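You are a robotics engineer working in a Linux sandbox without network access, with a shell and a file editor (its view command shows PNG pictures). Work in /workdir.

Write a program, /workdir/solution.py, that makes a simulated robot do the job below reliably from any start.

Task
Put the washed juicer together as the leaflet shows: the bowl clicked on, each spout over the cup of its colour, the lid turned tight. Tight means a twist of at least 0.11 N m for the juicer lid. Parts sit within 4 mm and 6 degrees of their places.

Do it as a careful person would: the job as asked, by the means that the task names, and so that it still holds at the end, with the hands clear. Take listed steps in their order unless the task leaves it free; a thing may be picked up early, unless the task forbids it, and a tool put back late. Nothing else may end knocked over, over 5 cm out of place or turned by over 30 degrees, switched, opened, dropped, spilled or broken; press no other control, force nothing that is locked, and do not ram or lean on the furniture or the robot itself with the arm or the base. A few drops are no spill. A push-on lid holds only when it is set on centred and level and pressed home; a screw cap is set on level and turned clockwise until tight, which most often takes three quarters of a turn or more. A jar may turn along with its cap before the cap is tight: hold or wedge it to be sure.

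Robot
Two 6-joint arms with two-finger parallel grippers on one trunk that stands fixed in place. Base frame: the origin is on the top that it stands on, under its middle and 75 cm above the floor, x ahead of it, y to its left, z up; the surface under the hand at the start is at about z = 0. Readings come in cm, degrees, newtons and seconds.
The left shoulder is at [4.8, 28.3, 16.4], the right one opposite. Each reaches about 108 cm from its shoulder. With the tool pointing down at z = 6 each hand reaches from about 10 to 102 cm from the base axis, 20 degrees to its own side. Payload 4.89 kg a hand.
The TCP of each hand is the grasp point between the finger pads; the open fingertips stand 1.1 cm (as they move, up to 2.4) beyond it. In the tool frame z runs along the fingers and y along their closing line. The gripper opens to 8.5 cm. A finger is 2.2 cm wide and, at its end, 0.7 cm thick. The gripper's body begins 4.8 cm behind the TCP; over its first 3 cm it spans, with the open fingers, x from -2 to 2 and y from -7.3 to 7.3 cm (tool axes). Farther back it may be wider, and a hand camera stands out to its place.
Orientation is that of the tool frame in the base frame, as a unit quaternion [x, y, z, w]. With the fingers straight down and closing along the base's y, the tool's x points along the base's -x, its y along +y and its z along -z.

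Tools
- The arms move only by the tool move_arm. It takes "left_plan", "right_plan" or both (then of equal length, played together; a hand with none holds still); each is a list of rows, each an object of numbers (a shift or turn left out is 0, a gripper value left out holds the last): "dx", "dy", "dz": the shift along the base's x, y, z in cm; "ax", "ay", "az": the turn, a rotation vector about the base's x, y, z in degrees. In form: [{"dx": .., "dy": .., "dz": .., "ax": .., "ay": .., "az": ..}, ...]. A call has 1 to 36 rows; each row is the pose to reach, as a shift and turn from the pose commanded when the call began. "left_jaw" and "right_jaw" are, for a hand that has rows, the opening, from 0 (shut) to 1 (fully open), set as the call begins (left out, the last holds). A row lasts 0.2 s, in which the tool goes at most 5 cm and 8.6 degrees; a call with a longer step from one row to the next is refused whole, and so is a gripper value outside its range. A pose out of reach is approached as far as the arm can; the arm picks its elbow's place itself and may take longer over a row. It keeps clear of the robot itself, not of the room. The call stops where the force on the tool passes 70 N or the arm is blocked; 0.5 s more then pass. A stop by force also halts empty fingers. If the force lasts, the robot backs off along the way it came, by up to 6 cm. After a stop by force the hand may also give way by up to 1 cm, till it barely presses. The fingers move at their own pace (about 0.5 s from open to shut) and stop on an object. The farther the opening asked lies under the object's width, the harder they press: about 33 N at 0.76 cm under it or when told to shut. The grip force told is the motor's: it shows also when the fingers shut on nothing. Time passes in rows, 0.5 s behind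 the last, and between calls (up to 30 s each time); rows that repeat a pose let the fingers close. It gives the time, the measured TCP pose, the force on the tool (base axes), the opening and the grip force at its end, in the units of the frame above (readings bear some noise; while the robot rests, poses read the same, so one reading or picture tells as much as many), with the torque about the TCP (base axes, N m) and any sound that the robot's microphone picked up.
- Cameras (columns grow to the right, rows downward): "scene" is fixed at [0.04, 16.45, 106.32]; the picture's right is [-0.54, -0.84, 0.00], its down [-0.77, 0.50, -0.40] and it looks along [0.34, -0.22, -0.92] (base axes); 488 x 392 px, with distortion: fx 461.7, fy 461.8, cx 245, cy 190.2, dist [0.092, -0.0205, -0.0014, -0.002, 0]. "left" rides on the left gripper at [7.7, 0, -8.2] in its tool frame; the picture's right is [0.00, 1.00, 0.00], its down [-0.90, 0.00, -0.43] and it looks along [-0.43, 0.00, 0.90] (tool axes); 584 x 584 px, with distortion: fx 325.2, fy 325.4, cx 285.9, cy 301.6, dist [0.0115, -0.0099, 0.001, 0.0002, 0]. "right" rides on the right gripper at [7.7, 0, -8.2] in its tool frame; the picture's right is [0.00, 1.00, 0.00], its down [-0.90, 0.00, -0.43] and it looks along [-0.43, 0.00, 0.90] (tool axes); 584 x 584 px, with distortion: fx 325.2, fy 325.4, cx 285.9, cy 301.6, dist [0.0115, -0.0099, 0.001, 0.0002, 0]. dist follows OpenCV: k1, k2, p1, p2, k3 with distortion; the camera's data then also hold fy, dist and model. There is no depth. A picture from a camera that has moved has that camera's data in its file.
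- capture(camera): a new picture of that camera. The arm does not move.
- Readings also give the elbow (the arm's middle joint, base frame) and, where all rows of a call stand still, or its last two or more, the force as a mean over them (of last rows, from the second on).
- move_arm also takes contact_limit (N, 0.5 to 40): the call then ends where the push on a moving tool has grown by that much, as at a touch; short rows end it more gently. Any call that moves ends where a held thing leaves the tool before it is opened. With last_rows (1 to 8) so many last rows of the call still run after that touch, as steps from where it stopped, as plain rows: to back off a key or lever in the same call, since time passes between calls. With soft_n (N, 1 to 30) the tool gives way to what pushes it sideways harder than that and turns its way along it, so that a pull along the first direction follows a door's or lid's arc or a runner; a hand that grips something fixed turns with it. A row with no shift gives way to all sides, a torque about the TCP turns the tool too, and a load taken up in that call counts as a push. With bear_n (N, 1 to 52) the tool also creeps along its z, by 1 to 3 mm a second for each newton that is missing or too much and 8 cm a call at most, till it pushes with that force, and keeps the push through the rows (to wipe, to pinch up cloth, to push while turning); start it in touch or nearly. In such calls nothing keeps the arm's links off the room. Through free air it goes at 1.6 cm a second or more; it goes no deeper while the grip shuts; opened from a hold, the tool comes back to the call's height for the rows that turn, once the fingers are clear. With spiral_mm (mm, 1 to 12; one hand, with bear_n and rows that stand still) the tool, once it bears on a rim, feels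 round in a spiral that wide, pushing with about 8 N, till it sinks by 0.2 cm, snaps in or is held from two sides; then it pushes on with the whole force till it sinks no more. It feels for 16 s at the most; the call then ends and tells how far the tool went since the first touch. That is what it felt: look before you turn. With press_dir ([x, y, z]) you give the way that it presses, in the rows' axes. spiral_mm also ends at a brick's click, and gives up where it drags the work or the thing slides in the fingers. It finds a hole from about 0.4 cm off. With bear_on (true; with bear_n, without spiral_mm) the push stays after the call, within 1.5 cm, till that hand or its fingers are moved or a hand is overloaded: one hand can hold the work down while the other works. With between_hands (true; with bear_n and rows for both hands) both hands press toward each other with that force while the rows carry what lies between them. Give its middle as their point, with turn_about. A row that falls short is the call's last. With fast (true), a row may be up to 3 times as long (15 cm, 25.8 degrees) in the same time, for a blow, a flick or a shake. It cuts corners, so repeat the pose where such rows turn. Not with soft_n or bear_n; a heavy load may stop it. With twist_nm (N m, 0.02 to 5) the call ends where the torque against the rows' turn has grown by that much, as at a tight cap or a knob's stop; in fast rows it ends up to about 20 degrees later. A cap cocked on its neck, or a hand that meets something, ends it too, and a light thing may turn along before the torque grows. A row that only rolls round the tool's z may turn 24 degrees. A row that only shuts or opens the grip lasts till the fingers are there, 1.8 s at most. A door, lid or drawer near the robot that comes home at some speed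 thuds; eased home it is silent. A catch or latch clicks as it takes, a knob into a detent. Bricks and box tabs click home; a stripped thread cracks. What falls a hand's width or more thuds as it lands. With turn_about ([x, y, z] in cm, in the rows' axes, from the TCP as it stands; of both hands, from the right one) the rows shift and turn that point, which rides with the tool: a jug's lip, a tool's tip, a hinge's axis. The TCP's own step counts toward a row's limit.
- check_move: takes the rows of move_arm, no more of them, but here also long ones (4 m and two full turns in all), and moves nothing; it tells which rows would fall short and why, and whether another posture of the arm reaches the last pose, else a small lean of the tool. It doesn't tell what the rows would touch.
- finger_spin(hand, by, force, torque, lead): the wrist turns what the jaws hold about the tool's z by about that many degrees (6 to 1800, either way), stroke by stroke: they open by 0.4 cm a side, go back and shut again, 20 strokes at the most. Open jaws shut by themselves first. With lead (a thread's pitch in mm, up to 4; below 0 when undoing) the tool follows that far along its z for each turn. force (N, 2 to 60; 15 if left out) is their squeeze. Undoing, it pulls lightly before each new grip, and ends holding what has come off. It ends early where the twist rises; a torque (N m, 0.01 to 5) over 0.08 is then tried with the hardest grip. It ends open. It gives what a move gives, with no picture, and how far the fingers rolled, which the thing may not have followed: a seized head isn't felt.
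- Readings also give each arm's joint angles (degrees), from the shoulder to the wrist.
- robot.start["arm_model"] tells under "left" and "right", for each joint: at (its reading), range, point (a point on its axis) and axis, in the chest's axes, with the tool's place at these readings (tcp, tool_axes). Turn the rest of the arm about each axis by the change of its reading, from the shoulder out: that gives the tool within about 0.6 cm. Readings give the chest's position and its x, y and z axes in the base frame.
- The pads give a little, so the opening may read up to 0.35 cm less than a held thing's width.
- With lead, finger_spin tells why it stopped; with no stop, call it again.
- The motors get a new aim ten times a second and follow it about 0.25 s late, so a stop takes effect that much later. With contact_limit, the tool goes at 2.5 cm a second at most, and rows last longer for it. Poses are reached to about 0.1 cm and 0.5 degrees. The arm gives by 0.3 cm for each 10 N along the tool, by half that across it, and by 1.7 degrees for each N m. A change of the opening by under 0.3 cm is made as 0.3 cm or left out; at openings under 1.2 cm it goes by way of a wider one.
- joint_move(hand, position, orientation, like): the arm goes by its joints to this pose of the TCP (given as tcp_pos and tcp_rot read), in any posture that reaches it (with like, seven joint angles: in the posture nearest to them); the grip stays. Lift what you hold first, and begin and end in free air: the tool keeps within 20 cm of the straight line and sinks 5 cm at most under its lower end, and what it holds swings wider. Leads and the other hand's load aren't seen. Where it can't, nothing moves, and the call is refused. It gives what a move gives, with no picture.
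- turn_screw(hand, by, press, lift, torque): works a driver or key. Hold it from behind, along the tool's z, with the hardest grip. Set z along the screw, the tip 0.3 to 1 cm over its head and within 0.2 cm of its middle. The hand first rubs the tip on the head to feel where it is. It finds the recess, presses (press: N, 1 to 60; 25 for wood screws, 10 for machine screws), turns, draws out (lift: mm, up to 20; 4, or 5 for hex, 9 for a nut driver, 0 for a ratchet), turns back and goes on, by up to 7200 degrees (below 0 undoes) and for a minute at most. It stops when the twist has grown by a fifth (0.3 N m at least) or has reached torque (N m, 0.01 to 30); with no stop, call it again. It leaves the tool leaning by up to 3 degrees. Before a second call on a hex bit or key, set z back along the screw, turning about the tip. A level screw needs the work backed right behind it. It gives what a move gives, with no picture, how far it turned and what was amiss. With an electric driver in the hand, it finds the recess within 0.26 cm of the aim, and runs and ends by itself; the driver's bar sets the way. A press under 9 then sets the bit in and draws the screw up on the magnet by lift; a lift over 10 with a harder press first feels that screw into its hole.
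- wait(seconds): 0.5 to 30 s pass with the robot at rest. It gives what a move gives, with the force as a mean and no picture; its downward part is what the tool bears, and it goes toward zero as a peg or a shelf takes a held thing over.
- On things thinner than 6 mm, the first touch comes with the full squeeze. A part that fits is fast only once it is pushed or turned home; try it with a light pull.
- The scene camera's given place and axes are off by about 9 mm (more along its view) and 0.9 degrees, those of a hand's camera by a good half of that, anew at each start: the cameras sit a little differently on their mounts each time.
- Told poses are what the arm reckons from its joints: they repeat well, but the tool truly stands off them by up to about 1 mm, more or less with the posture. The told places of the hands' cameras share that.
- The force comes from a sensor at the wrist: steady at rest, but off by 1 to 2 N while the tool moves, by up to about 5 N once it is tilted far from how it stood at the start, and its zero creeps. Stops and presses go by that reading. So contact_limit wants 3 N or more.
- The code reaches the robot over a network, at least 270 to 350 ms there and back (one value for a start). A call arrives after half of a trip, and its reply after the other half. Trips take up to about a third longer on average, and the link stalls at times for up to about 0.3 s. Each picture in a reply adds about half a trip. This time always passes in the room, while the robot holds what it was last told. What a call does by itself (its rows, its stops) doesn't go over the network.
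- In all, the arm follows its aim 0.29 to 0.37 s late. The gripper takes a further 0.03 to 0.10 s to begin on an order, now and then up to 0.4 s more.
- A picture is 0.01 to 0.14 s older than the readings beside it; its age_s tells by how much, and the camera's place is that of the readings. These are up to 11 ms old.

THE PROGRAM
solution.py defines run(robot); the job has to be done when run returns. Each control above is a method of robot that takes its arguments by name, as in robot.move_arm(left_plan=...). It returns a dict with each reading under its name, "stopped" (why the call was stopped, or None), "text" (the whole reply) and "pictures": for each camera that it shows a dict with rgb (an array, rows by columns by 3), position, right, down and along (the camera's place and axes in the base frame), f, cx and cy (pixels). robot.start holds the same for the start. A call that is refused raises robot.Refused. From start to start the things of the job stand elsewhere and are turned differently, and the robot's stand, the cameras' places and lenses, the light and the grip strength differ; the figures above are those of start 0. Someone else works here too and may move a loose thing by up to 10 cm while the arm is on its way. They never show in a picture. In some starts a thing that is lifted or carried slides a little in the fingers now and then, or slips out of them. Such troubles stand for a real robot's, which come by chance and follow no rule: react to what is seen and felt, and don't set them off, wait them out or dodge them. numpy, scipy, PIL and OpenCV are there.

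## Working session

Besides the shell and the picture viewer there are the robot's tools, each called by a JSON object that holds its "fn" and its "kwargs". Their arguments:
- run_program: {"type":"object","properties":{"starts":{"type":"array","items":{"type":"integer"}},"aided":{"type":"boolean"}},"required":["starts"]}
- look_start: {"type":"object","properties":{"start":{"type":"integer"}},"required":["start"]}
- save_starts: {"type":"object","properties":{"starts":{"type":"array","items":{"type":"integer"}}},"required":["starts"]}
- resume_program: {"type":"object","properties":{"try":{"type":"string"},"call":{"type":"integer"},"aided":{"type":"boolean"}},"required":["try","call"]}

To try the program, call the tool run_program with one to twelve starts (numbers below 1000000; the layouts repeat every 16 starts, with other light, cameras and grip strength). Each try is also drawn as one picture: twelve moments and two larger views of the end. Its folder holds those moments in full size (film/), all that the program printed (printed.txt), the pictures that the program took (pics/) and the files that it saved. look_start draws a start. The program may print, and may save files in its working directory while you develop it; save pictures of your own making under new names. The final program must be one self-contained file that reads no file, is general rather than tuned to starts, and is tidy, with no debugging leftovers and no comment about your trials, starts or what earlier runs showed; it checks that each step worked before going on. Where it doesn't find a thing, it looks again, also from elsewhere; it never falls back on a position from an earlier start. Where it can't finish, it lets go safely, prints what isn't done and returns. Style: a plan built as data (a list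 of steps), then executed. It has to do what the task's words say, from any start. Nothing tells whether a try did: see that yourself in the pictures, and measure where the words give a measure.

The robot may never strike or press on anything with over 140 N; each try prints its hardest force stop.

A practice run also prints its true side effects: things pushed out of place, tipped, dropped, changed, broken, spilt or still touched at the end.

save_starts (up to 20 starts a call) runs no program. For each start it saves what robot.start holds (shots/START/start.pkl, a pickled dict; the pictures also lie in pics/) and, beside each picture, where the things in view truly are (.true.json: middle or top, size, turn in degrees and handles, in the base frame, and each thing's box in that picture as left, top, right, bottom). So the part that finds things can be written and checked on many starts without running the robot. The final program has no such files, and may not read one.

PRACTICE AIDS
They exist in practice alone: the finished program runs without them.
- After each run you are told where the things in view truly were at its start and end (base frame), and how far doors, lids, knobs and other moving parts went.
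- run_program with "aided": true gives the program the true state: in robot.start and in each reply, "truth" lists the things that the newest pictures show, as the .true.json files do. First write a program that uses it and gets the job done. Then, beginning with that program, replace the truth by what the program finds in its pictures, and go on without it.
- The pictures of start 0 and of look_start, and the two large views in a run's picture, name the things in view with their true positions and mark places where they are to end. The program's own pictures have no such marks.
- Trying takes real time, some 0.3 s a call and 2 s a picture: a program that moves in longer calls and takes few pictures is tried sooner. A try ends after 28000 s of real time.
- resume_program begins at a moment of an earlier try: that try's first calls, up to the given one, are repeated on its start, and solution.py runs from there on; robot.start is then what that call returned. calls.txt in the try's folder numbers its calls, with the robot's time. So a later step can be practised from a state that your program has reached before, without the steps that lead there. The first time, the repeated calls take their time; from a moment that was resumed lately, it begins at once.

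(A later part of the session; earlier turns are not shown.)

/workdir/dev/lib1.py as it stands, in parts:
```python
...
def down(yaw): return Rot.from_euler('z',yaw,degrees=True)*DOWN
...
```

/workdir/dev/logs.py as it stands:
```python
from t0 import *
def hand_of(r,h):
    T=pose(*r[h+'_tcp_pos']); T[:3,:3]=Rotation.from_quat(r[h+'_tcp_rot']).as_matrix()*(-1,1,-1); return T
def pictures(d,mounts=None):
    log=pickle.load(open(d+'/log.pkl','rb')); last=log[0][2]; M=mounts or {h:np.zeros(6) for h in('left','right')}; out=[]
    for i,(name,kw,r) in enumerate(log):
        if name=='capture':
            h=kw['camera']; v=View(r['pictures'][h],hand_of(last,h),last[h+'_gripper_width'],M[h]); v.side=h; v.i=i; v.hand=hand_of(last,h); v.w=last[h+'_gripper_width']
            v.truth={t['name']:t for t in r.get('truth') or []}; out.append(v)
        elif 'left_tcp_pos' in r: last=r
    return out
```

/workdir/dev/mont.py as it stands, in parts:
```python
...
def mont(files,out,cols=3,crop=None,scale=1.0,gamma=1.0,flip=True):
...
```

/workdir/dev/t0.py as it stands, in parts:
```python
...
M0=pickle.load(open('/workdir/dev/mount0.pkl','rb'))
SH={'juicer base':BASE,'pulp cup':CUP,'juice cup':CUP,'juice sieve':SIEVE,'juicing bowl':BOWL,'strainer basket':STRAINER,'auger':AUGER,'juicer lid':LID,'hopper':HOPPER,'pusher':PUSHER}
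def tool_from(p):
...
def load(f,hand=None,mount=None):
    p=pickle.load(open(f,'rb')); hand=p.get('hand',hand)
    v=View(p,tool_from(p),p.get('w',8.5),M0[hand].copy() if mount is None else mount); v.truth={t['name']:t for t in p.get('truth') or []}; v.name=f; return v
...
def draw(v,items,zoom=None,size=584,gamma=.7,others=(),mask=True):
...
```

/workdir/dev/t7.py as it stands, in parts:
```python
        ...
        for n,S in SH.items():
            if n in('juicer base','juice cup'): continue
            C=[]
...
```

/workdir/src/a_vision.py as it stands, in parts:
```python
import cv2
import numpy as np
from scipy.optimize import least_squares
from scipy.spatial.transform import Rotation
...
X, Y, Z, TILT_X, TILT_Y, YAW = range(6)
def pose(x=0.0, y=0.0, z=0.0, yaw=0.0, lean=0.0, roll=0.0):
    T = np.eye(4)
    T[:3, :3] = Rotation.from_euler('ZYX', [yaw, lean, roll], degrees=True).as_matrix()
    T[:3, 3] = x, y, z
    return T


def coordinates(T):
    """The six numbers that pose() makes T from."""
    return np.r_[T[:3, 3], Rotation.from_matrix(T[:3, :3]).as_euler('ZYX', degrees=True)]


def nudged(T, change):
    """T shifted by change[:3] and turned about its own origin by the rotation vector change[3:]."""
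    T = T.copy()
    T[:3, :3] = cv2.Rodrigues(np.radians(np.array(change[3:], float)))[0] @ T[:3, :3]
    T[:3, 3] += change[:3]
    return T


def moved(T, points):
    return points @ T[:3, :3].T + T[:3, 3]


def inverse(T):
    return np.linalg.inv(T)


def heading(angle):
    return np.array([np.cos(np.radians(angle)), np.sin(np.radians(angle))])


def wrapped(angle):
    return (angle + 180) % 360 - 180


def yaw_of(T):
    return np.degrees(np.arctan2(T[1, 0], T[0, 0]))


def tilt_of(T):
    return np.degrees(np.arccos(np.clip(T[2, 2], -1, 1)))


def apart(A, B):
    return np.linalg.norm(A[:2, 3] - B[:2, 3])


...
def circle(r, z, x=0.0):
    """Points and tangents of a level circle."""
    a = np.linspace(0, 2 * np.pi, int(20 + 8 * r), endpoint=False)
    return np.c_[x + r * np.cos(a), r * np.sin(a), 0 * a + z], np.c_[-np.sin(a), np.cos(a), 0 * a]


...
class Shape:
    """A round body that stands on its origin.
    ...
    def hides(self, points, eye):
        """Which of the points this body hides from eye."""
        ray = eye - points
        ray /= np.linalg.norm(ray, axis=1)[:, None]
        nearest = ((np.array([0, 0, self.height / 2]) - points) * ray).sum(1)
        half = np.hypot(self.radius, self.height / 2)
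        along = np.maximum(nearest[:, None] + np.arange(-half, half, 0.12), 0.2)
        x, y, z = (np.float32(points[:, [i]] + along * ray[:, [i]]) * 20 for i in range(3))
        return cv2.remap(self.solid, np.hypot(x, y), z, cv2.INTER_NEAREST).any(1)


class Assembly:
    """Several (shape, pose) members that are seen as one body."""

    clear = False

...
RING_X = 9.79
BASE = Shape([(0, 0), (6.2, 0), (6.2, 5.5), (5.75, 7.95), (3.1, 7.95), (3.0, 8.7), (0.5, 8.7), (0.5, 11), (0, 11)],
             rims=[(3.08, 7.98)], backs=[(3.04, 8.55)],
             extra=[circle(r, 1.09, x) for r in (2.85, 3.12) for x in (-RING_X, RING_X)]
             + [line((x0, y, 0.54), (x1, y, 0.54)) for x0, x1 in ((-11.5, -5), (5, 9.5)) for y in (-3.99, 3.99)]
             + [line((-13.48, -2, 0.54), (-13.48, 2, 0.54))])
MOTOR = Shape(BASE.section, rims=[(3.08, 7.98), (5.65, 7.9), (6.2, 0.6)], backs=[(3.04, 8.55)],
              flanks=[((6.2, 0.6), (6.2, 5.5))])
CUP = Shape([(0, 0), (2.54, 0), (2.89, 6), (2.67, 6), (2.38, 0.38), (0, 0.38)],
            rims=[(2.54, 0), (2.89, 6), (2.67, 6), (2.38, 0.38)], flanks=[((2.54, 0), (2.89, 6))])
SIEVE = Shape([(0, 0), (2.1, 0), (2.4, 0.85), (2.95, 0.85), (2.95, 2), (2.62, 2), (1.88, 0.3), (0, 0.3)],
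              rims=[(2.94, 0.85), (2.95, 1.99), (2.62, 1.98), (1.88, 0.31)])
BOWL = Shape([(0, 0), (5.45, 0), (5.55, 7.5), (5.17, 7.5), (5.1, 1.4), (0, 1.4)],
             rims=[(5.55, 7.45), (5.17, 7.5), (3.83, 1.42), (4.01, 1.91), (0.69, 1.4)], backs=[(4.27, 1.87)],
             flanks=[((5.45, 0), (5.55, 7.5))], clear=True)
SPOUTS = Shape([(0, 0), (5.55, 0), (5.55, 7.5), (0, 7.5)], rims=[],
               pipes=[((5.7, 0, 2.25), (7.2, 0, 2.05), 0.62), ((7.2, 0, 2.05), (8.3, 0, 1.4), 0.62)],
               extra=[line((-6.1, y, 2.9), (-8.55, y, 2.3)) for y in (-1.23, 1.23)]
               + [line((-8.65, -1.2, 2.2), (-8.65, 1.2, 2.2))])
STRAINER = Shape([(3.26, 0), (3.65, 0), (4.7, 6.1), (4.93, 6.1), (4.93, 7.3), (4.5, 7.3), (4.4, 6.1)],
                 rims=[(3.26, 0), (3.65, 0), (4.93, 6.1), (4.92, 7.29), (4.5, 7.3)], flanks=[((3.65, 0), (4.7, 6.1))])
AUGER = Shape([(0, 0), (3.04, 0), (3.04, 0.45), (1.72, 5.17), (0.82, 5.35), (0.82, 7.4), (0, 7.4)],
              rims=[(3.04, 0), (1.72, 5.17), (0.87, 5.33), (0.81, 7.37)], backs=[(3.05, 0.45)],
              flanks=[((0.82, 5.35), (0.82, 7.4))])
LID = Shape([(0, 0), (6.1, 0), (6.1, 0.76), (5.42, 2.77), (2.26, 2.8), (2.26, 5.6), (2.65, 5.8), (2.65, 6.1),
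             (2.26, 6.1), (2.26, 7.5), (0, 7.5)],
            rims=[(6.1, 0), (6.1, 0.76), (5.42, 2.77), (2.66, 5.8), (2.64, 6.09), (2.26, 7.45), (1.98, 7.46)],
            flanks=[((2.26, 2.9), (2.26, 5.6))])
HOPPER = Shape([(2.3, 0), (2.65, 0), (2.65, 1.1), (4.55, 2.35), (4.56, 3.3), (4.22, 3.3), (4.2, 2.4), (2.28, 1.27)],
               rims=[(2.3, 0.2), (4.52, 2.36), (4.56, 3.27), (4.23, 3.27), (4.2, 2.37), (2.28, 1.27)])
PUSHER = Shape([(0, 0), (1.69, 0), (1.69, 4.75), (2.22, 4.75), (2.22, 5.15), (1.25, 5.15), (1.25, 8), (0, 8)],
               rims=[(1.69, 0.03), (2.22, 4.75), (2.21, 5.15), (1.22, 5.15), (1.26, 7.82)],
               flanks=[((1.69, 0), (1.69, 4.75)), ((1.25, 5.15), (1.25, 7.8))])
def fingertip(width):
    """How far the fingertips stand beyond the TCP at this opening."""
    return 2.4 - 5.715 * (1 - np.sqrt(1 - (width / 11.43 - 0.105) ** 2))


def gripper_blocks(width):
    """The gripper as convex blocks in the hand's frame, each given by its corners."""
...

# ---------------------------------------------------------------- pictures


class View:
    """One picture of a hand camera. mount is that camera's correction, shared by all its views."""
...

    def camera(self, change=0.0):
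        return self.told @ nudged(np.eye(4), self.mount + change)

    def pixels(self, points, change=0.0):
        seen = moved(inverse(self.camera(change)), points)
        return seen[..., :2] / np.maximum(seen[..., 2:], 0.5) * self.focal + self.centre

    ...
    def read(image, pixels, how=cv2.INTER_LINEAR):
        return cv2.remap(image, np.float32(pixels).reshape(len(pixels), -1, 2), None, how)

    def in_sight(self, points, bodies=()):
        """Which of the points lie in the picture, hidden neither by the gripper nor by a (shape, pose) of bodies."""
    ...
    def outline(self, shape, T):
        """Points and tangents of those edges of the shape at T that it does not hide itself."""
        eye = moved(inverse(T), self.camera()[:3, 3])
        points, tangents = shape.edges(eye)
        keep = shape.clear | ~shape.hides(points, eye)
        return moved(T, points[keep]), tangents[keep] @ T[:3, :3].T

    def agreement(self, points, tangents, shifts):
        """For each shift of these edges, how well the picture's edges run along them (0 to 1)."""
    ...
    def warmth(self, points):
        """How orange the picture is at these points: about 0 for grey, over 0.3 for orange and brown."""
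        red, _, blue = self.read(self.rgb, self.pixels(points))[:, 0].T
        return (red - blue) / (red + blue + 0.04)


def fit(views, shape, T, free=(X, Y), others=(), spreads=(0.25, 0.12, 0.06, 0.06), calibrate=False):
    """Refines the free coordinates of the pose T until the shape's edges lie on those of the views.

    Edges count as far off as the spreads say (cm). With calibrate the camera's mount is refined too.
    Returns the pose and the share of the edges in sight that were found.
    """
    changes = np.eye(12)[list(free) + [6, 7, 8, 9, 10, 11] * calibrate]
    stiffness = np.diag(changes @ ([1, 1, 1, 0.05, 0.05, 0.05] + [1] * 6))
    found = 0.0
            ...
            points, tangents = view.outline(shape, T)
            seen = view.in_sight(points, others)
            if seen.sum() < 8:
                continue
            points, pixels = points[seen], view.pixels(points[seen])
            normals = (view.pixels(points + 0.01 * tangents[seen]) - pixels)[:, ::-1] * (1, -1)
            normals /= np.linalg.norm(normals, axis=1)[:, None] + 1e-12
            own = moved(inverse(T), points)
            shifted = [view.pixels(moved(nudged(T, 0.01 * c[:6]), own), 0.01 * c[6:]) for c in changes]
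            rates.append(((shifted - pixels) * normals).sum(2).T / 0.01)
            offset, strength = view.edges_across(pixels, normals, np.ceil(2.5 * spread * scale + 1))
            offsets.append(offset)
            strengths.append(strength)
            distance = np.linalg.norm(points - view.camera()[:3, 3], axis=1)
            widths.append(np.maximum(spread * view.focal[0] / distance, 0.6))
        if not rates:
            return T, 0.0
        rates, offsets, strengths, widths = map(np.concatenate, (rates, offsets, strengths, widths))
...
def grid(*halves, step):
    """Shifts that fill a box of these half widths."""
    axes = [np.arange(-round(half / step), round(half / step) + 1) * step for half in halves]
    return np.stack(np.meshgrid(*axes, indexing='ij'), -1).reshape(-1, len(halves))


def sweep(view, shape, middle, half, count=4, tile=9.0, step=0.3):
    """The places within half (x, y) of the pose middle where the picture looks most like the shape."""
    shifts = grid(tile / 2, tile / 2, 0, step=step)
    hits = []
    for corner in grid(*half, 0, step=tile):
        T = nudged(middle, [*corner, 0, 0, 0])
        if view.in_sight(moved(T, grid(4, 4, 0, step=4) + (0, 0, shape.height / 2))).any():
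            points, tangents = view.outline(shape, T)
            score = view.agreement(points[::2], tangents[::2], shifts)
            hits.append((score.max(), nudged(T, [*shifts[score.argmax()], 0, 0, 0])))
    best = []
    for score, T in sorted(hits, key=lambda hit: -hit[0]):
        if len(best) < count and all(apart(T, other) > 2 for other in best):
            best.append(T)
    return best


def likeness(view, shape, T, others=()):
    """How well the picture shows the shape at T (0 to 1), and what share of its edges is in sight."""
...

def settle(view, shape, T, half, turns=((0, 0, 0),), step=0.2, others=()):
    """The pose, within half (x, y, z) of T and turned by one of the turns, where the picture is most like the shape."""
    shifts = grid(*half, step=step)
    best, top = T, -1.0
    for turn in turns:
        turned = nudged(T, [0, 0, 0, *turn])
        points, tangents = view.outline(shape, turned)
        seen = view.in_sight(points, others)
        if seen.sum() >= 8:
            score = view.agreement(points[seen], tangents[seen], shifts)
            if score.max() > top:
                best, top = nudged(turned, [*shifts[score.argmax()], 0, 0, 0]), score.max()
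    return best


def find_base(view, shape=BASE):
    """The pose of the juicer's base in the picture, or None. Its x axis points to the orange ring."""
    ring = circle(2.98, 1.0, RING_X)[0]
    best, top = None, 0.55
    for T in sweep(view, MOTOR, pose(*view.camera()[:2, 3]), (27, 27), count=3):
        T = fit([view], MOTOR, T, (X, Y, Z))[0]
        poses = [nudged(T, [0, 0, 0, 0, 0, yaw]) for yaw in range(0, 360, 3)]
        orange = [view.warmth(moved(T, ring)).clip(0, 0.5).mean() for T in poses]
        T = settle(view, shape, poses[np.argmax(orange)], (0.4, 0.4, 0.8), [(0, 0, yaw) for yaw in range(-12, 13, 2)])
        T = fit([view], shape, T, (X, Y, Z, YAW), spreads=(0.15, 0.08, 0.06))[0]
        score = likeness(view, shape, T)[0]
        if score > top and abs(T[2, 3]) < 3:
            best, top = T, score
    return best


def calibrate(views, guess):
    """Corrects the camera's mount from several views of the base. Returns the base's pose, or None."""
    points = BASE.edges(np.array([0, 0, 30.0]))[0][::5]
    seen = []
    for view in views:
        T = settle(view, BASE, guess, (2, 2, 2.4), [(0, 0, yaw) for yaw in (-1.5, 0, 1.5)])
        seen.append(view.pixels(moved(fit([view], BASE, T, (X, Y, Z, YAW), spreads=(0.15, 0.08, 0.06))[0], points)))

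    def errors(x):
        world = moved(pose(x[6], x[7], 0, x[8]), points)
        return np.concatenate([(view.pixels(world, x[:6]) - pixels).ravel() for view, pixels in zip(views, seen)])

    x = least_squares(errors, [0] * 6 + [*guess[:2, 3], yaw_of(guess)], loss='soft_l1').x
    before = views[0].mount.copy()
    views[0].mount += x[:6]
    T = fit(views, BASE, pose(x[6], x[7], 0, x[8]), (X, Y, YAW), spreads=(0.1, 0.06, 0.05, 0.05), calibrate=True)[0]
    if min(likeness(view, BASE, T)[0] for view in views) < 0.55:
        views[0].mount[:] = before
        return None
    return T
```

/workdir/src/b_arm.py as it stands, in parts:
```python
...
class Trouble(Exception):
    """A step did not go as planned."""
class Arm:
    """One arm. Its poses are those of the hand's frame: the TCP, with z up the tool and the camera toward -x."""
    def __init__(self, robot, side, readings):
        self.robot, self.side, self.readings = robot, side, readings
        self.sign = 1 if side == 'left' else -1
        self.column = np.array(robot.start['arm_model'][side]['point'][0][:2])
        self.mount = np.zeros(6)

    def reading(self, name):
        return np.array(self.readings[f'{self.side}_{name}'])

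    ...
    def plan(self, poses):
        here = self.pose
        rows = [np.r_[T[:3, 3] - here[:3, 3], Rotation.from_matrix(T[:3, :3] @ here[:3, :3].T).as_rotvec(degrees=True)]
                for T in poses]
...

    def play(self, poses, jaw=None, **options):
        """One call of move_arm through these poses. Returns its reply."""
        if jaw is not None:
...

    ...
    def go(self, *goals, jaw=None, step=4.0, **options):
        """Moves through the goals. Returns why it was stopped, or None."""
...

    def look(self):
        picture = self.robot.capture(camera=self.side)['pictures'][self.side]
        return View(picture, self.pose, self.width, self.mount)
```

```bash
cd /workdir/dev && cat > t8.py <<'E'
from logs import *
MM=pickle.load(open('/workdir/dev/mounts9.pkl','rb'))
def spout_yaw(views,T):
    tube=np.array([[x,0,2.7-.2*(x-6)] for x in(6,6.5,7,7.5,8)])
    best=None
    sc=[]
    for yaw in range(0,360,2):
        P=pose(*T[:3,3],yaw); s=0
        for v in views:
            l,share=likeness(v,SPOUTS,P); p=moved(P,tube)
            s+=l*share+ (v.warmth(p).clip(0,.5)*v.in_sight(p)).mean()
        sc.append(s)
    P=pose(*T[:3,3],2*int(np.argmax(sc)))
    return P,np.array(sc)
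ims=[]
for d in sorted(glob.glob('/workdir/runs/009_*')):
    V=pictures(d,{h:MM[d,h] for h in('left','right')}); truth={}
    for v in V: truth.update(v.truth)
    vs=[x for x in V if x.side=='left'][5:9]; t=truth['juicing bowl']
    T=fit(vs,BOWL,pose(*t['centre'][:2],.4) if 0 else settle(vs[1],BOWL,pose(*t['centre'][:2],.4),(1.5,1.5,0)),(X,Y,Z))[0]
    t0=time.time(); P,sc=spout_yaw(vs,T); t1=time.time()-t0
    Q,q=fit(vs,SPOUTS,P,(YAW,),spreads=(.15,.08,.06))
    far=np.abs(wrapped(np.arange(0,360,2)-yaw_of(P)))>20
    print(d[-7:],t['yaw'],t['centre'],T[:3,3].round(2),yaw_of(P).round(1),yaw_of(Q).round(1),q.round(2),sc.max().round(2),sc[far].max().round(2),round(t1,1),[round(yaw_of(fit([v],SPOUTS,P,(YAW,),spreads=(.15,.08,.06))[0]),1) for v in vs])
    ims+=[draw(v,[(SPOUTS,Q)],zoom=1.2,size=400) for v in vs[1:3]]
mont(ims,'/workdir/pics/a.png',cols=4)
E
python3 t8.py
```

```text
start10 -90.0 [43.3, 37.4, 4.2] [43.33 37.34  0.42] -90.0 -90.1 0.64 5.3 1.39 0.3 [np.float64(-89.8), np.float64(-89.8), np.float64(-90.4), np.float64(-90.2)]
start22 -10.0 [39.2, 44.5, 4.2] [39.24 44.6   0.37] -10.0 -10.5 0.58 4.56 1.1 0.3 [np.float64(-10.4), np.float64(-10.3), np.float64(-10.8), np.float64(-11.2)]
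_start5 -90.0 [38.3, 37.3, 4.2] [38.52 37.44  0.32] -92.0 -90.2 0.64 5.02 1.17 0.3 [np.float64(-89.5), np.float64(-89.9), np.float64(-90.4), np.float64(-90.2)]
_start8 100.0 [45.4, 22.3, 4.2] [45.36 22.2   0.39] 102.0 100.7 0.56 4.9 1.47 0.3 [np.float64(101.1), np.float64(100.6), np.float64(99.5), np.float64(99.6)]
```

View /workdir/pics/a.png

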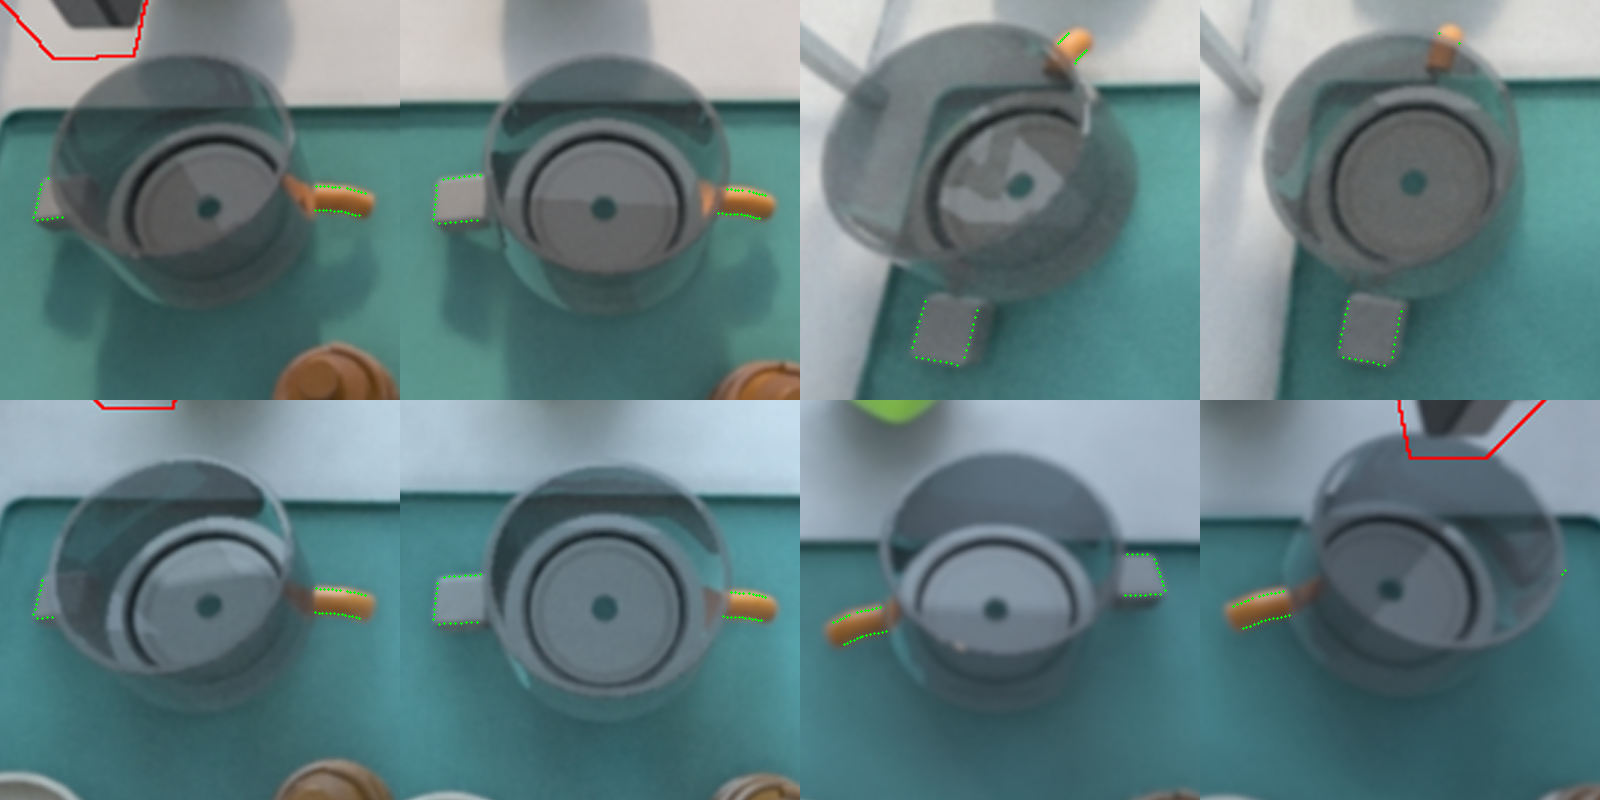

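```bash
cd /workdir && python3 - <<'E'
import re
s=open('src/a_vision.py').read()
s=s.replace('''import cv2
import numpy as np
''','''import copy
from dataclasses import dataclass
from itertools import product

import cv2
import numpy as np
''')
s=s.replace('''def moved(T, points):''','''def shifted(T, x=0.0, y=0.0, z=0.0):
    return pose(x, y, z) @ T


def moved(T, points):''')
s=s.replace("shifted = [view.pixels(","varied = [view.pixels(").replace("((shifted - pixels) * normals)","((varied - pixels) * normals)")
s=s.replace('''        return cv2.remap(self.solid, np.hypot(x, y), z, cv2.INTER_NEAREST).any(1)
''','''        return cv2.remap(self.solid, np.hypot(x, y), z, cv2.INTER_NEAREST).any(1)

    def room(self, points):
        """How far the points stay from this body and from the space under it."""
        beyond = np.c_[np.hypot(points[:, 0], points[:, 1]), points[:, 2]][:, None] - self.section
        return np.linalg.norm(beyond.clip(0), axis=2).min()
''')
s=s.replace('''CUP = Shape(''','''PLATE = Shape([(0, 0), (3.8, 0), (3.8, 0.5), (0, 0.5)], rims=[])
CUP = Shape(''',1)
s=s.replace('''STRAINER = Shape(''','''SPOUT_ROOM = Shape([(0, 0), (1.7, 0), (1.7, 3.2), (0, 3.2)], rims=[])
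STRAINER = Shape(''',1)
s=s.replace('''

# ---------------------------------------------------------------- pictures
''','''

def hand_points(width):
    """Points on the outside of the gripper, its camera and the wrist, in the hand's frame."""
    camera = [(x, y, z) for x, z in ((-10, 7.5), (-5.8, 6)) for y in (-2.5, 0, 2.5)]
    return np.vstack(gripper_blocks(width) + [camera] + [circle(4.5, z)[0][::5] for z in (8, 13, 18, 23)])


# ---------------------------------------------------------------- pictures

FINE = (0.15, 0.08, 0.06)
''')
s=s.replace('''    def camera(self, change=0.0):''','''    def within(self, frame):
        """The same view, with places given in this frame."""
        view = copy.copy(self)
        view.told = inverse(frame) @ self.told
        return view

    def camera(self, change=0.0):''')
s=s.replace("spreads=(0.25, 0.12, 0.06, 0.06), calibrate=False","spreads=FINE, calibrate=False")
s=s.replace("T = fit([view], MOTOR, T, (X, Y, Z))[0]","T = fit([view], MOTOR, T, (X, Y, Z), spreads=(0.25, *FINE))[0]")
s=s.replace(", spreads=(0.15, 0.08, 0.06))",")")
s=s.replace("T = nudged(middle, [*corner, 0, 0, 0])","T = shifted(middle, *corner)").replace("nudged(T, [*shifts[score.argmax()], 0, 0, 0])))","shifted(T, *shifts[score.argmax()])))")
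a=s.index("def settle("); b=s.index("def calibrate(")
s=s[:a]+'''def settle(view, shape, poses, half, others=()):
    """The pose, within half (x, y, z) of one of these poses, where the picture is most like the shape."""
    shifts = grid(*half, step=0.2)
    best, top = poses[0], -1.0
    for T in poses:
        points, tangents = view.outline(shape, T)
        seen = view.in_sight(points, others)
        if seen.sum() >= 8:
            score = view.agreement(points[seen], tangents[seen], shifts)
            if score.max() > top:
                best, top = shifted(T, *shifts[score.argmax()]), score.max()
    return best


def turned(T, yaws=(0,), leans=(0,), rolls=(0,)):
    return [T @ pose(0, 0, 0, *angles) for angles in product(yaws, leans, rolls)]


def reconsider(view, shape, expected, rivals, half, free, others=()):
    """The expected pose, unless the picture clearly favours one near the rivals; and its likeness."""
    rival = fit([view], shape, settle(view, shape, rivals, half, others), free, others)[0]
    kept, new = (likeness(view, shape, T, others)[0] for T in (expected, rival))
    note('reconsider', kept, new, coordinates(inverse(expected) @ rival))
    return (rival, new) if new > kept + 0.08 else (expected, kept)


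def spouts_aligned(views, T, yaws):
    """The bowl's pose T, turned so that its x axis points along the orange spout."""
    tube = np.array([(x, 0, 3.9 - 0.2 * x) for x in np.arange(6, 8.1, 0.5)])

    def support(T):
        points = moved(T, tube)
        return sum(np.prod(likeness(view, SPOUTS, T)) + (view.warmth(points).clip(0, 0.5) * view.in_sight(points)).mean()
                   for view in views)

    return fit(views, SPOUTS, max(turned(T, yaws), key=support), (YAW,))[0]


def find_base(view):
    """The pose of the juicer's base in the picture, or None. Its x axis points to the orange ring."""
    ring = circle(2.98, 1.0, RING_X)[0]
    best, top = None, 0.55
    for T in sweep(view, MOTOR, pose(*view.camera()[:2, 3]), (27, 27), count=3):
        T = fit([view], MOTOR, T, (X, Y, Z), spreads=(0.25, *FINE))[0]
        T = max(turned(T, range(0, 360, 3)), key=lambda T: view.warmth(moved(T, ring)).clip(0, 0.5).mean())
        T = fit([view], BASE, settle(view, BASE, turned(T, range(-12, 13, 2)), (0.4, 0.4, 0.8)), (X, Y, Z, YAW))[0]
        score = likeness(view, BASE, T)[0]
        if score > top and abs(T[2, 3]) < 3:
            best, top = shifted(T, z=-T[2, 3]), score
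    return best


'''+s[b:]
s=s.replace("T = settle(view, BASE, guess, (2, 2, 2.4), [(0, 0, yaw) for yaw in (-1.5, 0, 1.5)])","T = settle(view, BASE, turned(guess, (-1.5, 0, 1.5)), (2, 2, 2.4))")
open('src/a_vision.py','w').write(s)

s=open('src/b_arm.py').read()
s=s.replace('''        self.mount = np.zeros(6)
''','''        self.mount = np.zeros(6)
        self.park = pose(32, 44 * self.sign, 36)
''')
s=s.replace('''    def look(self):''','''    def reaches(self, poses, jaw):
        return 'every row is in reach' in self.robot.check_move(**self.plan(poses), **{f'{self.side}_jaw': jaw / 8.5})

    def set_jaw(self, jaw):
        self.play([self.pose] * 4, jaw)

    def look(self):''')
open('src/b_arm.py','w').write(s)
E
cat > src/c_job.py <<'E'


# ---------------------------------------------------------------- the parts


@dataclass(eq=False)
class Part:
    """A part of the juicer: its place in the frame of the base, and how it is gripped."""

    name: str
    shape: Shape
    z: float             # height of its foot at its place
    mouth: float         # height of the top of what it is lowered into or over
    width: float         # opening of the fingers when shut on it
    depth: float         # how far below its top the fingertips reach
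    opening: float       # opening of the fingers on the way to it
    wall: float = 0.0    # radius of the wall that is pinched; 0 if it is taken by both sides
    x: float = 0.0       # its place along the base
    on: 'Part' = None    # the part that centres it, unless the base does
    proud: float = 0.0   # how much higher it rests until it is pressed or turned home
    lean: int = 20       # how far the hand may lean on it
    plain: float = 0.6   # the score from which it counts as seen
    orange: bool = False
    keyed: bool = False

    def grip(self, yaw, lean, side):
        """The hand's pose on the part, in the part's frame."""
        tips = self.shape.height - self.depth + 0.66 * np.sin(np.radians(lean))
        return pose(yaw=yaw) @ pose(0, side * self.wall, tips, 0, lean) @ pose(z=fingertip(self.width))

    def bodies(self, T):
        return [(self.shape, T)] + [(SPOUT_ROOM, T @ pose(x)) for x in (-7.3, 7.3) if self.keyed]


PULP_CUP = Part('pulp cup', CUP, z=0.7, mouth=4.5, width=5.77, depth=2.2, opening=7.6, x=-RING_X, lean=30)
JUICE_CUP = Part('juice cup', CUP, z=0.7, mouth=4.5, width=5.77, depth=2.2, opening=7.6, x=RING_X, lean=30, orange=True)
JUICE_SIEVE = Part('sieve', SIEVE, z=5.8, mouth=6.7, width=5.89, depth=1.0, opening=7.6, x=RING_X, on=JUICE_CUP)
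JUICING_BOWL = Part('bowl', BOWL, z=8.0, mouth=11.0, width=0.47, depth=2.6, opening=2.6, wall=5.37, proud=0.1,
                    plain=0.42, keyed=True)
BASKET = Part('strainer basket', STRAINER, z=9.4, mouth=15.5, width=0.45, depth=0.9, opening=2.2, wall=4.72,
              on=JUICING_BOWL)
JUICER_AUGER = Part('auger', AUGER, z=9.4, mouth=16.7, width=1.8, depth=1.8, opening=3.8, lean=30, plain=0.42, orange=True)
JUICER_LID = Part('lid', LID, z=14.7, mouth=16.8, width=4.5, depth=1.35, opening=6.6, on=JUICING_BOWL, proud=0.35)
JUICER_HOPPER = Part('hopper', HOPPER, z=20.9, mouth=22.2, width=0.3, depth=0.85, opening=1.5, wall=4.39, on=JUICER_LID)
JUICER_PUSHER = Part('pusher', PUSHER, z=17.45, mouth=24.2, width=2.5, depth=2.0, opening=4.3, on=JUICER_LID, lean=30,
                     plain=0.5)
PARTS = [PULP_CUP, JUICE_CUP, JUICE_SIEVE, JUICING_BOWL, BASKET, JUICER_AUGER, JUICER_LID, JUICER_HOPPER, JUICER_PUSHER]


def sightings(views, part, others):
    """(score, pose) of each place where these views show the part standing on the table."""
    guesses = []
    for view in views:
        for T in sweep(view, part.shape, pose(*view.camera()[:2, 3] + (9, 0), 0.4), (27, 27)):
            if all(apart(T, other) > 1 for other in guesses):
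                guesses.append(T)
    rim = np.vstack([circle(0.95 * r, z)[0] for r, z in part.shape.section if r and z == part.shape.height])
    for T in guesses:
        T, found = fit(views, part.shape, T, (X, Y, Z), others)
        scores, shares = np.array([likeness(view, part.shape, T, others) for view in views]).T
        score = np.sqrt(found * max(scores @ shares, 0) / max(shares.sum(), 1.5))
        orange = np.median(views[shares.argmax()].warmth(moved(T, rim))) > 0.2
        if score > part.plain and orange == part.orange and -0.4 < T[2, 3] < 1.2:
            yield score, T


def overlap(body, other):
    return apart(body[1], other[1]) < 0.8 * (body[0].radius + other[0].radius)


# ---------------------------------------------------------------- the job


class Job:
    """What is known of the table, and the steps that change it."""

    def __init__(self, robot):
        readings = dict(robot.start)
        self.arms = {side: Arm(robot, side, readings) for side in ('left', 'right')}
        self.base = {}      # arm: the pose of the juicer's base as that arm reckons it
        self.loose = {}     # part: its pose on the table
        self.scores = {}    # part: how plainly it was seen there
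        self.fitted = {}    # part: its pose in the frame of the base
        self.load = None    # (arm, hand pose where it was taken, opening) while a part is held

    # ---- what stands where

    def juicer(self, arm):
        """The (shape, pose) bodies of the juicer as far as it is built."""
        base = self.base[arm]
        bodies = [(BASE, base)] + [(PLATE, base @ pose(x)) for x in (-RING_X, RING_X)]
        return bodies + [body for part, T in self.fitted.items() for body in part.bodies(base @ T)]

    def bodies(self, arm, but=None):
        return self.juicer(arm) + [body for part, T in self.loose.items() if part is not but for body in part.bodies(T)]

    def place(self, arm, part):
        """Where the part comes to rest when it is set down."""
        x, y = self.fitted[part.on][:2, 3] if part.on else (part.x, 0)
        return self.base[arm] @ pose(x, y, part.z + part.proud)

    def top(self):
        poses = {**self.loose, **self.fitted}
        return max([BASE.height] + [T[2, 3] + part.shape.height for part, T in poses.items()])

    # ---- getting about

    def travel(self, arm, goal, jaw=None, hang=3.0):
        """Takes the hand up, across and down to the goal. hang is how far its load reaches below the TCP."""
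        for other in self.arms.values():
            if other is not arm and goal is not arm.park and apart(other.pose, other.park) > 2:
                self.travel(other, other.park)
        height = self.top() + 2.5 + hang
        up, over = (shifted(T, z=max(height - T[2, 3], 0)) for T in (arm.pose, goal))
        stopped = arm.go(up, over, goal, jaw=jaw)
        if stopped:
            raise Trouble(f'the {arm.side} hand was stopped on its way')

    def look_from(self, arm, goal):
        self.travel(arm, goal)
        return arm.look()

    # ---- finding things

    def learn_base(self, side):
        """Finds the juicer's base, and with it how this hand's camera truly sits."""
        arm = self.arms[side]
        for x, y in ((35, 4 + 5 * arm.sign), (45, 4), (32, 22), (32, -14)):
            guess = find_base(self.look_from(arm, pose(x, y, 33)))
            if guess is not None:
                ring = ((0, 32, 3, -12), (-75, 26, 3, 0), (0, 18, 4, 0), (75, 26, 3, 0), (0, 32, 3, 12))
                views = [self.look_from(arm, pose(*guess[:2, 3], z, yaw * arm.sign) @ pose(ahead, aside * arm.sign))
                         for yaw, z, ahead, aside in ring]
                base = calibrate(views, guess)
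                if base is not None:
                    note('base', side, coordinates(base), arm.mount)
                    self.base[arm] = base
                    return
        raise Trouble('the base was not found')

    def survey(self, side, spots=((33, 12), (31, 25), (35, 38), (32, 44))):
        """Looks over one side of the table from these spots (ahead, aside) and notes the parts that stand there."""
        arm = self.arms[side]
        views = [self.look_from(arm, pose(x, y * arm.sign, 33)) for x, y in spots]
        taken = self.juicer(arm)
        hits = [(self.scores[part], T, part) for part, T in self.loose.items()]
        hits += [(*hit, part) for part in PARTS if part not in self.fitted for hit in sightings(views, part, taken)]
        note('hits', [(part.name, round(float(score), 2), T[:3, 3].round(1).tolist()) for score, T, part in hits])
        known, self.loose = self.loose, {}
        for score, T, part in sorted(hits, key=lambda hit: -hit[0]):
            if part not in self.loose and not any(overlap((part.shape, T), body) for body in taken):
                if part.keyed and T is not known.get(part):
                    T = spouts_aligned(views, T, range(0, 360, 2))
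                self.loose[part], self.scores[part] = T, score
                taken.append((part.shape, T))

    def search(self, part):
        """Looks for a part, first around the hand that is out, then all over the table."""
        arm = min(self.arms.values(), key=lambda arm: -apart(arm.pose, arm.park))
        x, y = np.clip(arm.pose[0, 3] + 3, 31, 46), min(arm.pose[1, 3] * arm.sign, 38)
        rounds = [(arm.side, ((x, y - 7), (x + 5, y), (x, y + 7)))]
        for spots in (((33, 12), (31, 25), (35, 38), (32, 44)), ((28, 4), (42, 8), (44, 24), (40, 46))):
            rounds += [(side, spots) for side in self.arms]
        for side, spots in rounds:
            self.survey(side, spots)
            if part in self.loose:
                return
        raise Trouble(f'the {part.name} was not found')

    def confirm(self, arm, part):
        """Looks at a loose part from close by. Returns how far it stands from where it was thought to be."""
        view, others, before = arm.look(), self.bodies(arm, but=part), self.loose.pop(part)
        T = fit([view], part.shape, settle(view, part.shape, [before], (1.6, 1.6, 0), others), others=others)[0]
        score = likeness(view, part.shape, T, others)[0]
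        note('confirm', part.name, score, coordinates(T), T[:2, 3] - before[:2, 3])
        if score < 0.4:
            raise Trouble(f'the {part.name} is not where it was')
        self.loose[part] = T
        return T[:3, 3] - before[:3, 3]

    # ---- choosing a grip

    def awkwardness(self, arm, part, at, grip):
        """What speaks against this grip on the part at this pose; infinite where it is ruled out."""
        hand = at @ grip
        points = moved(hand, hand_points(part.opening))
        room = min(shape.room(moved(inverse(T), points)) for shape, T in self.bodies(arm, but=part) if apart(T, at) > 2)
        if room < 0.2 or abs(yaw_of(hand)) > 120 or part.keyed and abs(grip[1, 3]) < 0.55 * part.wall:
            return np.inf
        cramped = max(25 - np.linalg.norm(moved(hand, np.array([0, 0, 24.2]))[:2] - arm.column), 0)
        return (0.4 * cramped + 3 * max(1.5 - room, 0) + abs(yaw_of(hand)) / 60 + tilt_of(grip) / 10
                + 0.15 * apart(hand, self.base[arm]))

    def in_reach(self, arm, part, hand):
        """Whether the arm can come down to this pose with some room to spare."""
        inward = arm.column - hand[:2, 3]
        high = shifted(hand, z=self.top() + 4 + part.shape.height - hand[2, 3])
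        return arm.reaches([high, shifted(hand, z=4), hand, shifted(hand, *0.7 * inward / np.linalg.norm(inward))],
                           part.opening)

    def choose_grip(self, part):
        """The best arm and grip for the part, and by how much it is to be turned about its axis at its place."""
        options, reached = [], {}
        yaws = np.arange(0, 360, 15)
        for arm in self.arms.values():
            ends = self.loose[part], self.place(arm, part)
            if arm.sign * ends[0][1, 3] < -8:
                continue
            for lean, side in product(range(0, part.lean + 1, 10), (-1, 1) if part.wall else (0,)):
                costs = [[self.awkwardness(arm, part, at, part.grip(yaw, lean, side)) for yaw in yaws] for at in ends]
                options += [(costs[0][i] + costs[1][j], arm, lean, side, yaws[i], yaws[j])
                            for i, j in product(range(len(yaws)), repeat=2) if i == j or not part.keyed]
        for cost, arm, lean, side, *pair in sorted(options, key=lambda option: option[0]):
            if cost == np.inf or len(reached) > 80:
                break
            for end, (at, yaw) in enumerate(zip((self.loose[part], self.place(arm, part)), pair)):
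                key = arm, lean, side, end, yaw
                if key not in reached:
                    reached[key] = self.in_reach(arm, part, at @ part.grip(yaw, lean, side))
                if not reached[key]:
                    break
            else:
                note('grip', part.name, arm.side, cost, lean, side, pair, len(reached))
                return arm, part.grip(pair[0], lean, side), pair[1] - pair[0]
        raise Trouble(f'the {part.name} is out of reach')

    # ---- carrying

    def take(self, arm, part, grip):
        """Picks the part up. Returns its pose in the hand."""
        above = part.depth + 2
        self.travel(arm, shifted(self.loose[part] @ grip, z=above), jaw=part.opening)
        self.confirm(arm, part)
        hand = self.loose[part] @ grip
        arm.go(shifted(hand, z=above))
        if arm.go(shifted(hand, z=above - 1.5), hand, step=0.4, contact_limit=5):
            raise Trouble(f'the fingers met something on the way down to the {part.name}')
        if np.linalg.norm(self.confirm(arm, part)) > 0.35:
            raise Trouble(f'the {part.name} has shifted')
        self.load = arm, hand, part.opening
        arm.set_jaw(0)
        del self.loose[part]
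        note('shut', arm.width)
        if abs(arm.width - part.width) > 0.4:
            raise Trouble(f'the fingers missed the {part.name}')
        if arm.go(shifted(hand, z=4), step=0.5, contact_limit=15):
            raise Trouble(f'the {part.name} did not come up')
        return self.in_hand(arm, part, arm.look(), inverse(grip))

    def in_hand(self, arm, part, view, held):
        """The part's pose in the hand as the view shows it; held is what it was before."""
        pivot = pose(z=part.depth / 2 - fingertip(part.width))
        rivals = [T @ inverse(pivot) @ held
                  for T in turned(pivot, leans=range(-15, 16, 3), rolls=(-6, -3, 0, 3, 6) if part.wall else (0,))]
        free = (X, Y, Z, TILT_X, TILT_Y) if part.wall else (X, Z, TILT_Y)
        held, score = reconsider(view.within(arm.pose), part.shape, held, rivals, (0.6, 0, 1.2), free)
        if score < 0.35:
            raise Trouble(f'the {part.name} is not in the hand')
        return held

    def set_down(self, arm, part, held, turn):
        """Lowers the held part onto its place and lets go of it there."""
        for _ in range(3):
            place = self.place(arm, part) @ pose(yaw=turn)
            hover = shifted(place, z=part.mouth + 1.2 - place[2, 3])
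            hang = (hover @ inverse(held))[2, 3] - hover[2, 3]
            if apart(arm.pose @ held, place) > 2:
                self.travel(arm, hover @ inverse(held), hang=hang)
            else:
                arm.go(hover @ inverse(held), step=1)
            view = arm.look()
            held = self.in_hand(arm, part, view, held)
            note('assembly', likeness(view, Assembly(self.juicer(arm)), np.eye(4), [(part.shape, arm.pose @ held)]))
            hand = place @ inverse(held)
            arm.go(hover @ inverse(held))
            stopped = (arm.go(hover @ inverse(held), shifted(hand, z=0.7), step=0.25, contact_limit=4)
                       or arm.go(shifted(hand, z=-0.5), step=0.12, contact_limit=4))
            gap = arm.pose[2, 3] - hand[2, 3]
            note('lowered', part.name, bool(stopped), gap, arm.pose[:2, 3] - hand[:2, 3])
            note('bottom', bool(arm.look()))
            if stopped and gap < 0.3:
                arm.set_jaw(part.opening)
                self.load = None
                return
        raise Trouble(f'the {part.name} does not go onto its place')

    def let_go(self):
        """Puts a held part back where it was taken, and frees the fingers."""
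        if self.load:
            (arm, hand, opening), self.load = self.load, None
            if arm.width > 0.05:
                if apart(arm.pose, hand) > 1:
                    self.travel(arm, shifted(hand, z=3), hang=10)
                arm.go(hand, step=0.2, contact_limit=4)
            arm.set_jaw(opening)

    def check(self, arm, part, z):
        """Makes sure that the part sits level at its place with its foot at z; if not, it counts as loose."""
        self.fitted.pop(part, None)
        expected, others = self.place(arm, part), self.juicer(arm)
        expected[2, 3], yaw = z, yaw_of(arm.pose)
        height = max(self.top(), z + part.shape.height) + 5.5
        arm.go(shifted(arm.pose, z=height - arm.pose[2, 3]), pose(*expected[:2, 3] + 4 * heading(yaw), height, yaw))
        view = arm.look()
        expected = fit([view], part.shape, expected, others=others)[0]
        rivals = turned(expected, leans=(-8, 0, 8), rolls=(-8, 0, 8))
        T, score = reconsider(view, part.shape, expected, rivals, (1.2, 1.2, 1.2), (X, Y, Z, TILT_X, TILT_Y), others)
        if part.keyed:
            T = spouts_aligned([view], T, range(-20, 21, 2))
        own = inverse(self.base[arm]) @ T
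        note('check', part.name, score, coordinates(own))
        if score < 0.35:
            raise Trouble(f'the {part.name} is not seen at its place')
        if np.linalg.norm(own[:3, 3] - (part.x, 0, z)) > 0.35 or tilt_of(own) > 4 or abs(yaw_of(own)) > 4 and part.keyed:
            self.loose[part], self.scores[part] = T, score
            raise Trouble(f'the {part.name} sits askew')
        self.fitted[part] = own

    # ---- the steps

    def put(self, part):
        """Fetches the part and sets it on its place."""
        if part not in self.loose:
            self.search(part)
        arm, grip, turn = self.choose_grip(part)
        held = self.take(arm, part, grip)
        self.set_down(arm, part, held, turn)
        self.check(arm, part, part.z + part.proud)

    def nearest_arm(self):
        return min(self.arms.values(), key=lambda arm: apart(arm.pose, self.base[arm]))

    def click(self, part):
        """Presses the bowl home by its floor, a fingertip on either side of the drive shaft."""
        if part not in self.fitted:
            self.put(part)
        arm = self.nearest_arm()
        T = self.base[arm] @ self.fitted[part]
        floor = pose(*T[:2, 3], T[2, 3] + 1.4 + fingertip(2.2), yaw_of(arm.pose))
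        self.travel(arm, shifted(floor, z=7), jaw=2.2)
        if arm.go(shifted(floor, z=1), step=0.5, contact_limit=5):
            raise Trouble('the fingers met something in the bowl')
        clicked = any('heard' in arm.play([arm.pose] * 8, bear_n=force) for force in (22, 32, 42))
        self.check(arm, part, part.z)
        if not clicked:
            self.loose[part] = self.base[arm] @ self.fitted.pop(part)
            raise Trouble('the bowl did not click')

    def tighten(self, part):
        """Turns the lid clockwise, stroke by stroke, until it is tight."""
        if part not in self.fitted:
            self.put(part)
        arm = self.nearest_arm()
        T = self.base[arm] @ self.fitted[part]
        for _ in range(4):
            hand = pose(*T[:3, 3]) @ part.grip(115, 0, 0)
            self.travel(arm, shifted(hand, z=2.5), jaw=part.opening)
            if arm.go(hand, step=0.4, contact_limit=5):
                raise Trouble('the fingers met something on the way down to the lid')
            idle = arm.reading('torque')[2]
            arm.set_jaw(0)
            tight = abs(arm.width - part.width) < 0.4 and self.stroke(arm, idle)
            arm.set_jaw(part.opening)
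            if tight:
                return self.check(arm, part, part.z)
        raise Trouble('the lid did not get tight')

    @staticmethod
    def stroke(arm, idle):
        """Turns the gripped lid as far as the wrist goes. Returns whether it became tight."""
        def turn(step, count, **options):
            return arm.play([nudged(arm.pose, [0, 0, 0, 0, 0, -step * (i + 1)]) for i in range(count)], **options)

        snug, firm = False, 0
        while yaw_of(arm.pose) > -110:
            if not snug:
                snug = bool(turn(6, min(10, int(yaw_of(arm.pose) + 117) // 6), bear_n=6, twist_nm=0.06)['stopped'])
                continue
            turn(1, 4, bear_n=12)
            twist = arm.reading('torque')[2] - idle
            note('twist', twist)
            firm = firm + 1 if twist > 0.15 else 0
            if twist > 0.3 or firm == 6:
                return True
        return False

    def clear_hands(self):
        for arm in self.arms.values():
            self.travel(arm, arm.park)


PLAN = [
    ('find the base with the left hand', Job.learn_base, 'left'),
    ('look over the left side', Job.survey, 'left'),
    ('find the base with the right hand', Job.learn_base, 'right'),
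    ('look over the right side', Job.survey, 'right'),
    ('stand the pulp cup in the grey ring', Job.put, PULP_CUP),
    ('stand the juice cup in the orange ring', Job.put, JUICE_CUP),
    ('hang the sieve in the juice cup', Job.put, JUICE_SIEVE),
    ('set the bowl on the base, each spout over its cup', Job.put, JUICING_BOWL),
    ('click the bowl on', Job.click, JUICING_BOWL),
    ('set the strainer basket in the bowl', Job.put, BASKET),
    ('set the auger on the shaft', Job.put, JUICER_AUGER),
    ('set the lid on the bowl', Job.put, JUICER_LID),
    ('turn the lid tight', Job.tighten, JUICER_LID),
    ('set the hopper on the lid', Job.put, JUICER_HOPPER),
    ('set the pusher in the chute', Job.put, JUICER_PUSHER),
    ('take the hands clear', Job.clear_hands),
]
ATTEMPTS = 5


def attempt(robot, action, *arguments):
    """Runs an action. Returns whether it went well."""
    try:
        action(*arguments)
    except (Trouble, robot.Refused) as trouble:
        print(f'Trouble: {trouble}.')
        return False
    return True


def run(robot):
    job = Job(robot)
    for index, (_, action, *arguments) in enumerate(PLAN):
        for _ in range(ATTEMPTS):
            if attempt(robot, action, job, *arguments):
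                break
            attempt(robot, job.let_go)
        else:
            attempt(robot, job.clear_hands)
            print('Not done: ' + '; '.join(step[0] for step in PLAN[index:-1]) + '.')
            return
    print('The juicer is put together.')
E
cat > build.sh <<'E'
#!/bin/bash
cd /workdir
if [ "$1" = final ]; then cat src/head.py src/a_vision.py src/b_arm.py src/c_job.py | grep -v '^ *note(' > solution.py
else cat src/a_vision.py src/b_arm.py src/c_job.py dev/harness.py > solution.py; fi
python3 -m py_compile solution.py && wc -l solution.py
E
chmod +x build.sh; ./build.sh; python3 -m pyflakes solution.py 2>&1 | head
```

```text
1004 solution.py
python3.13: No module named pyflakes
```

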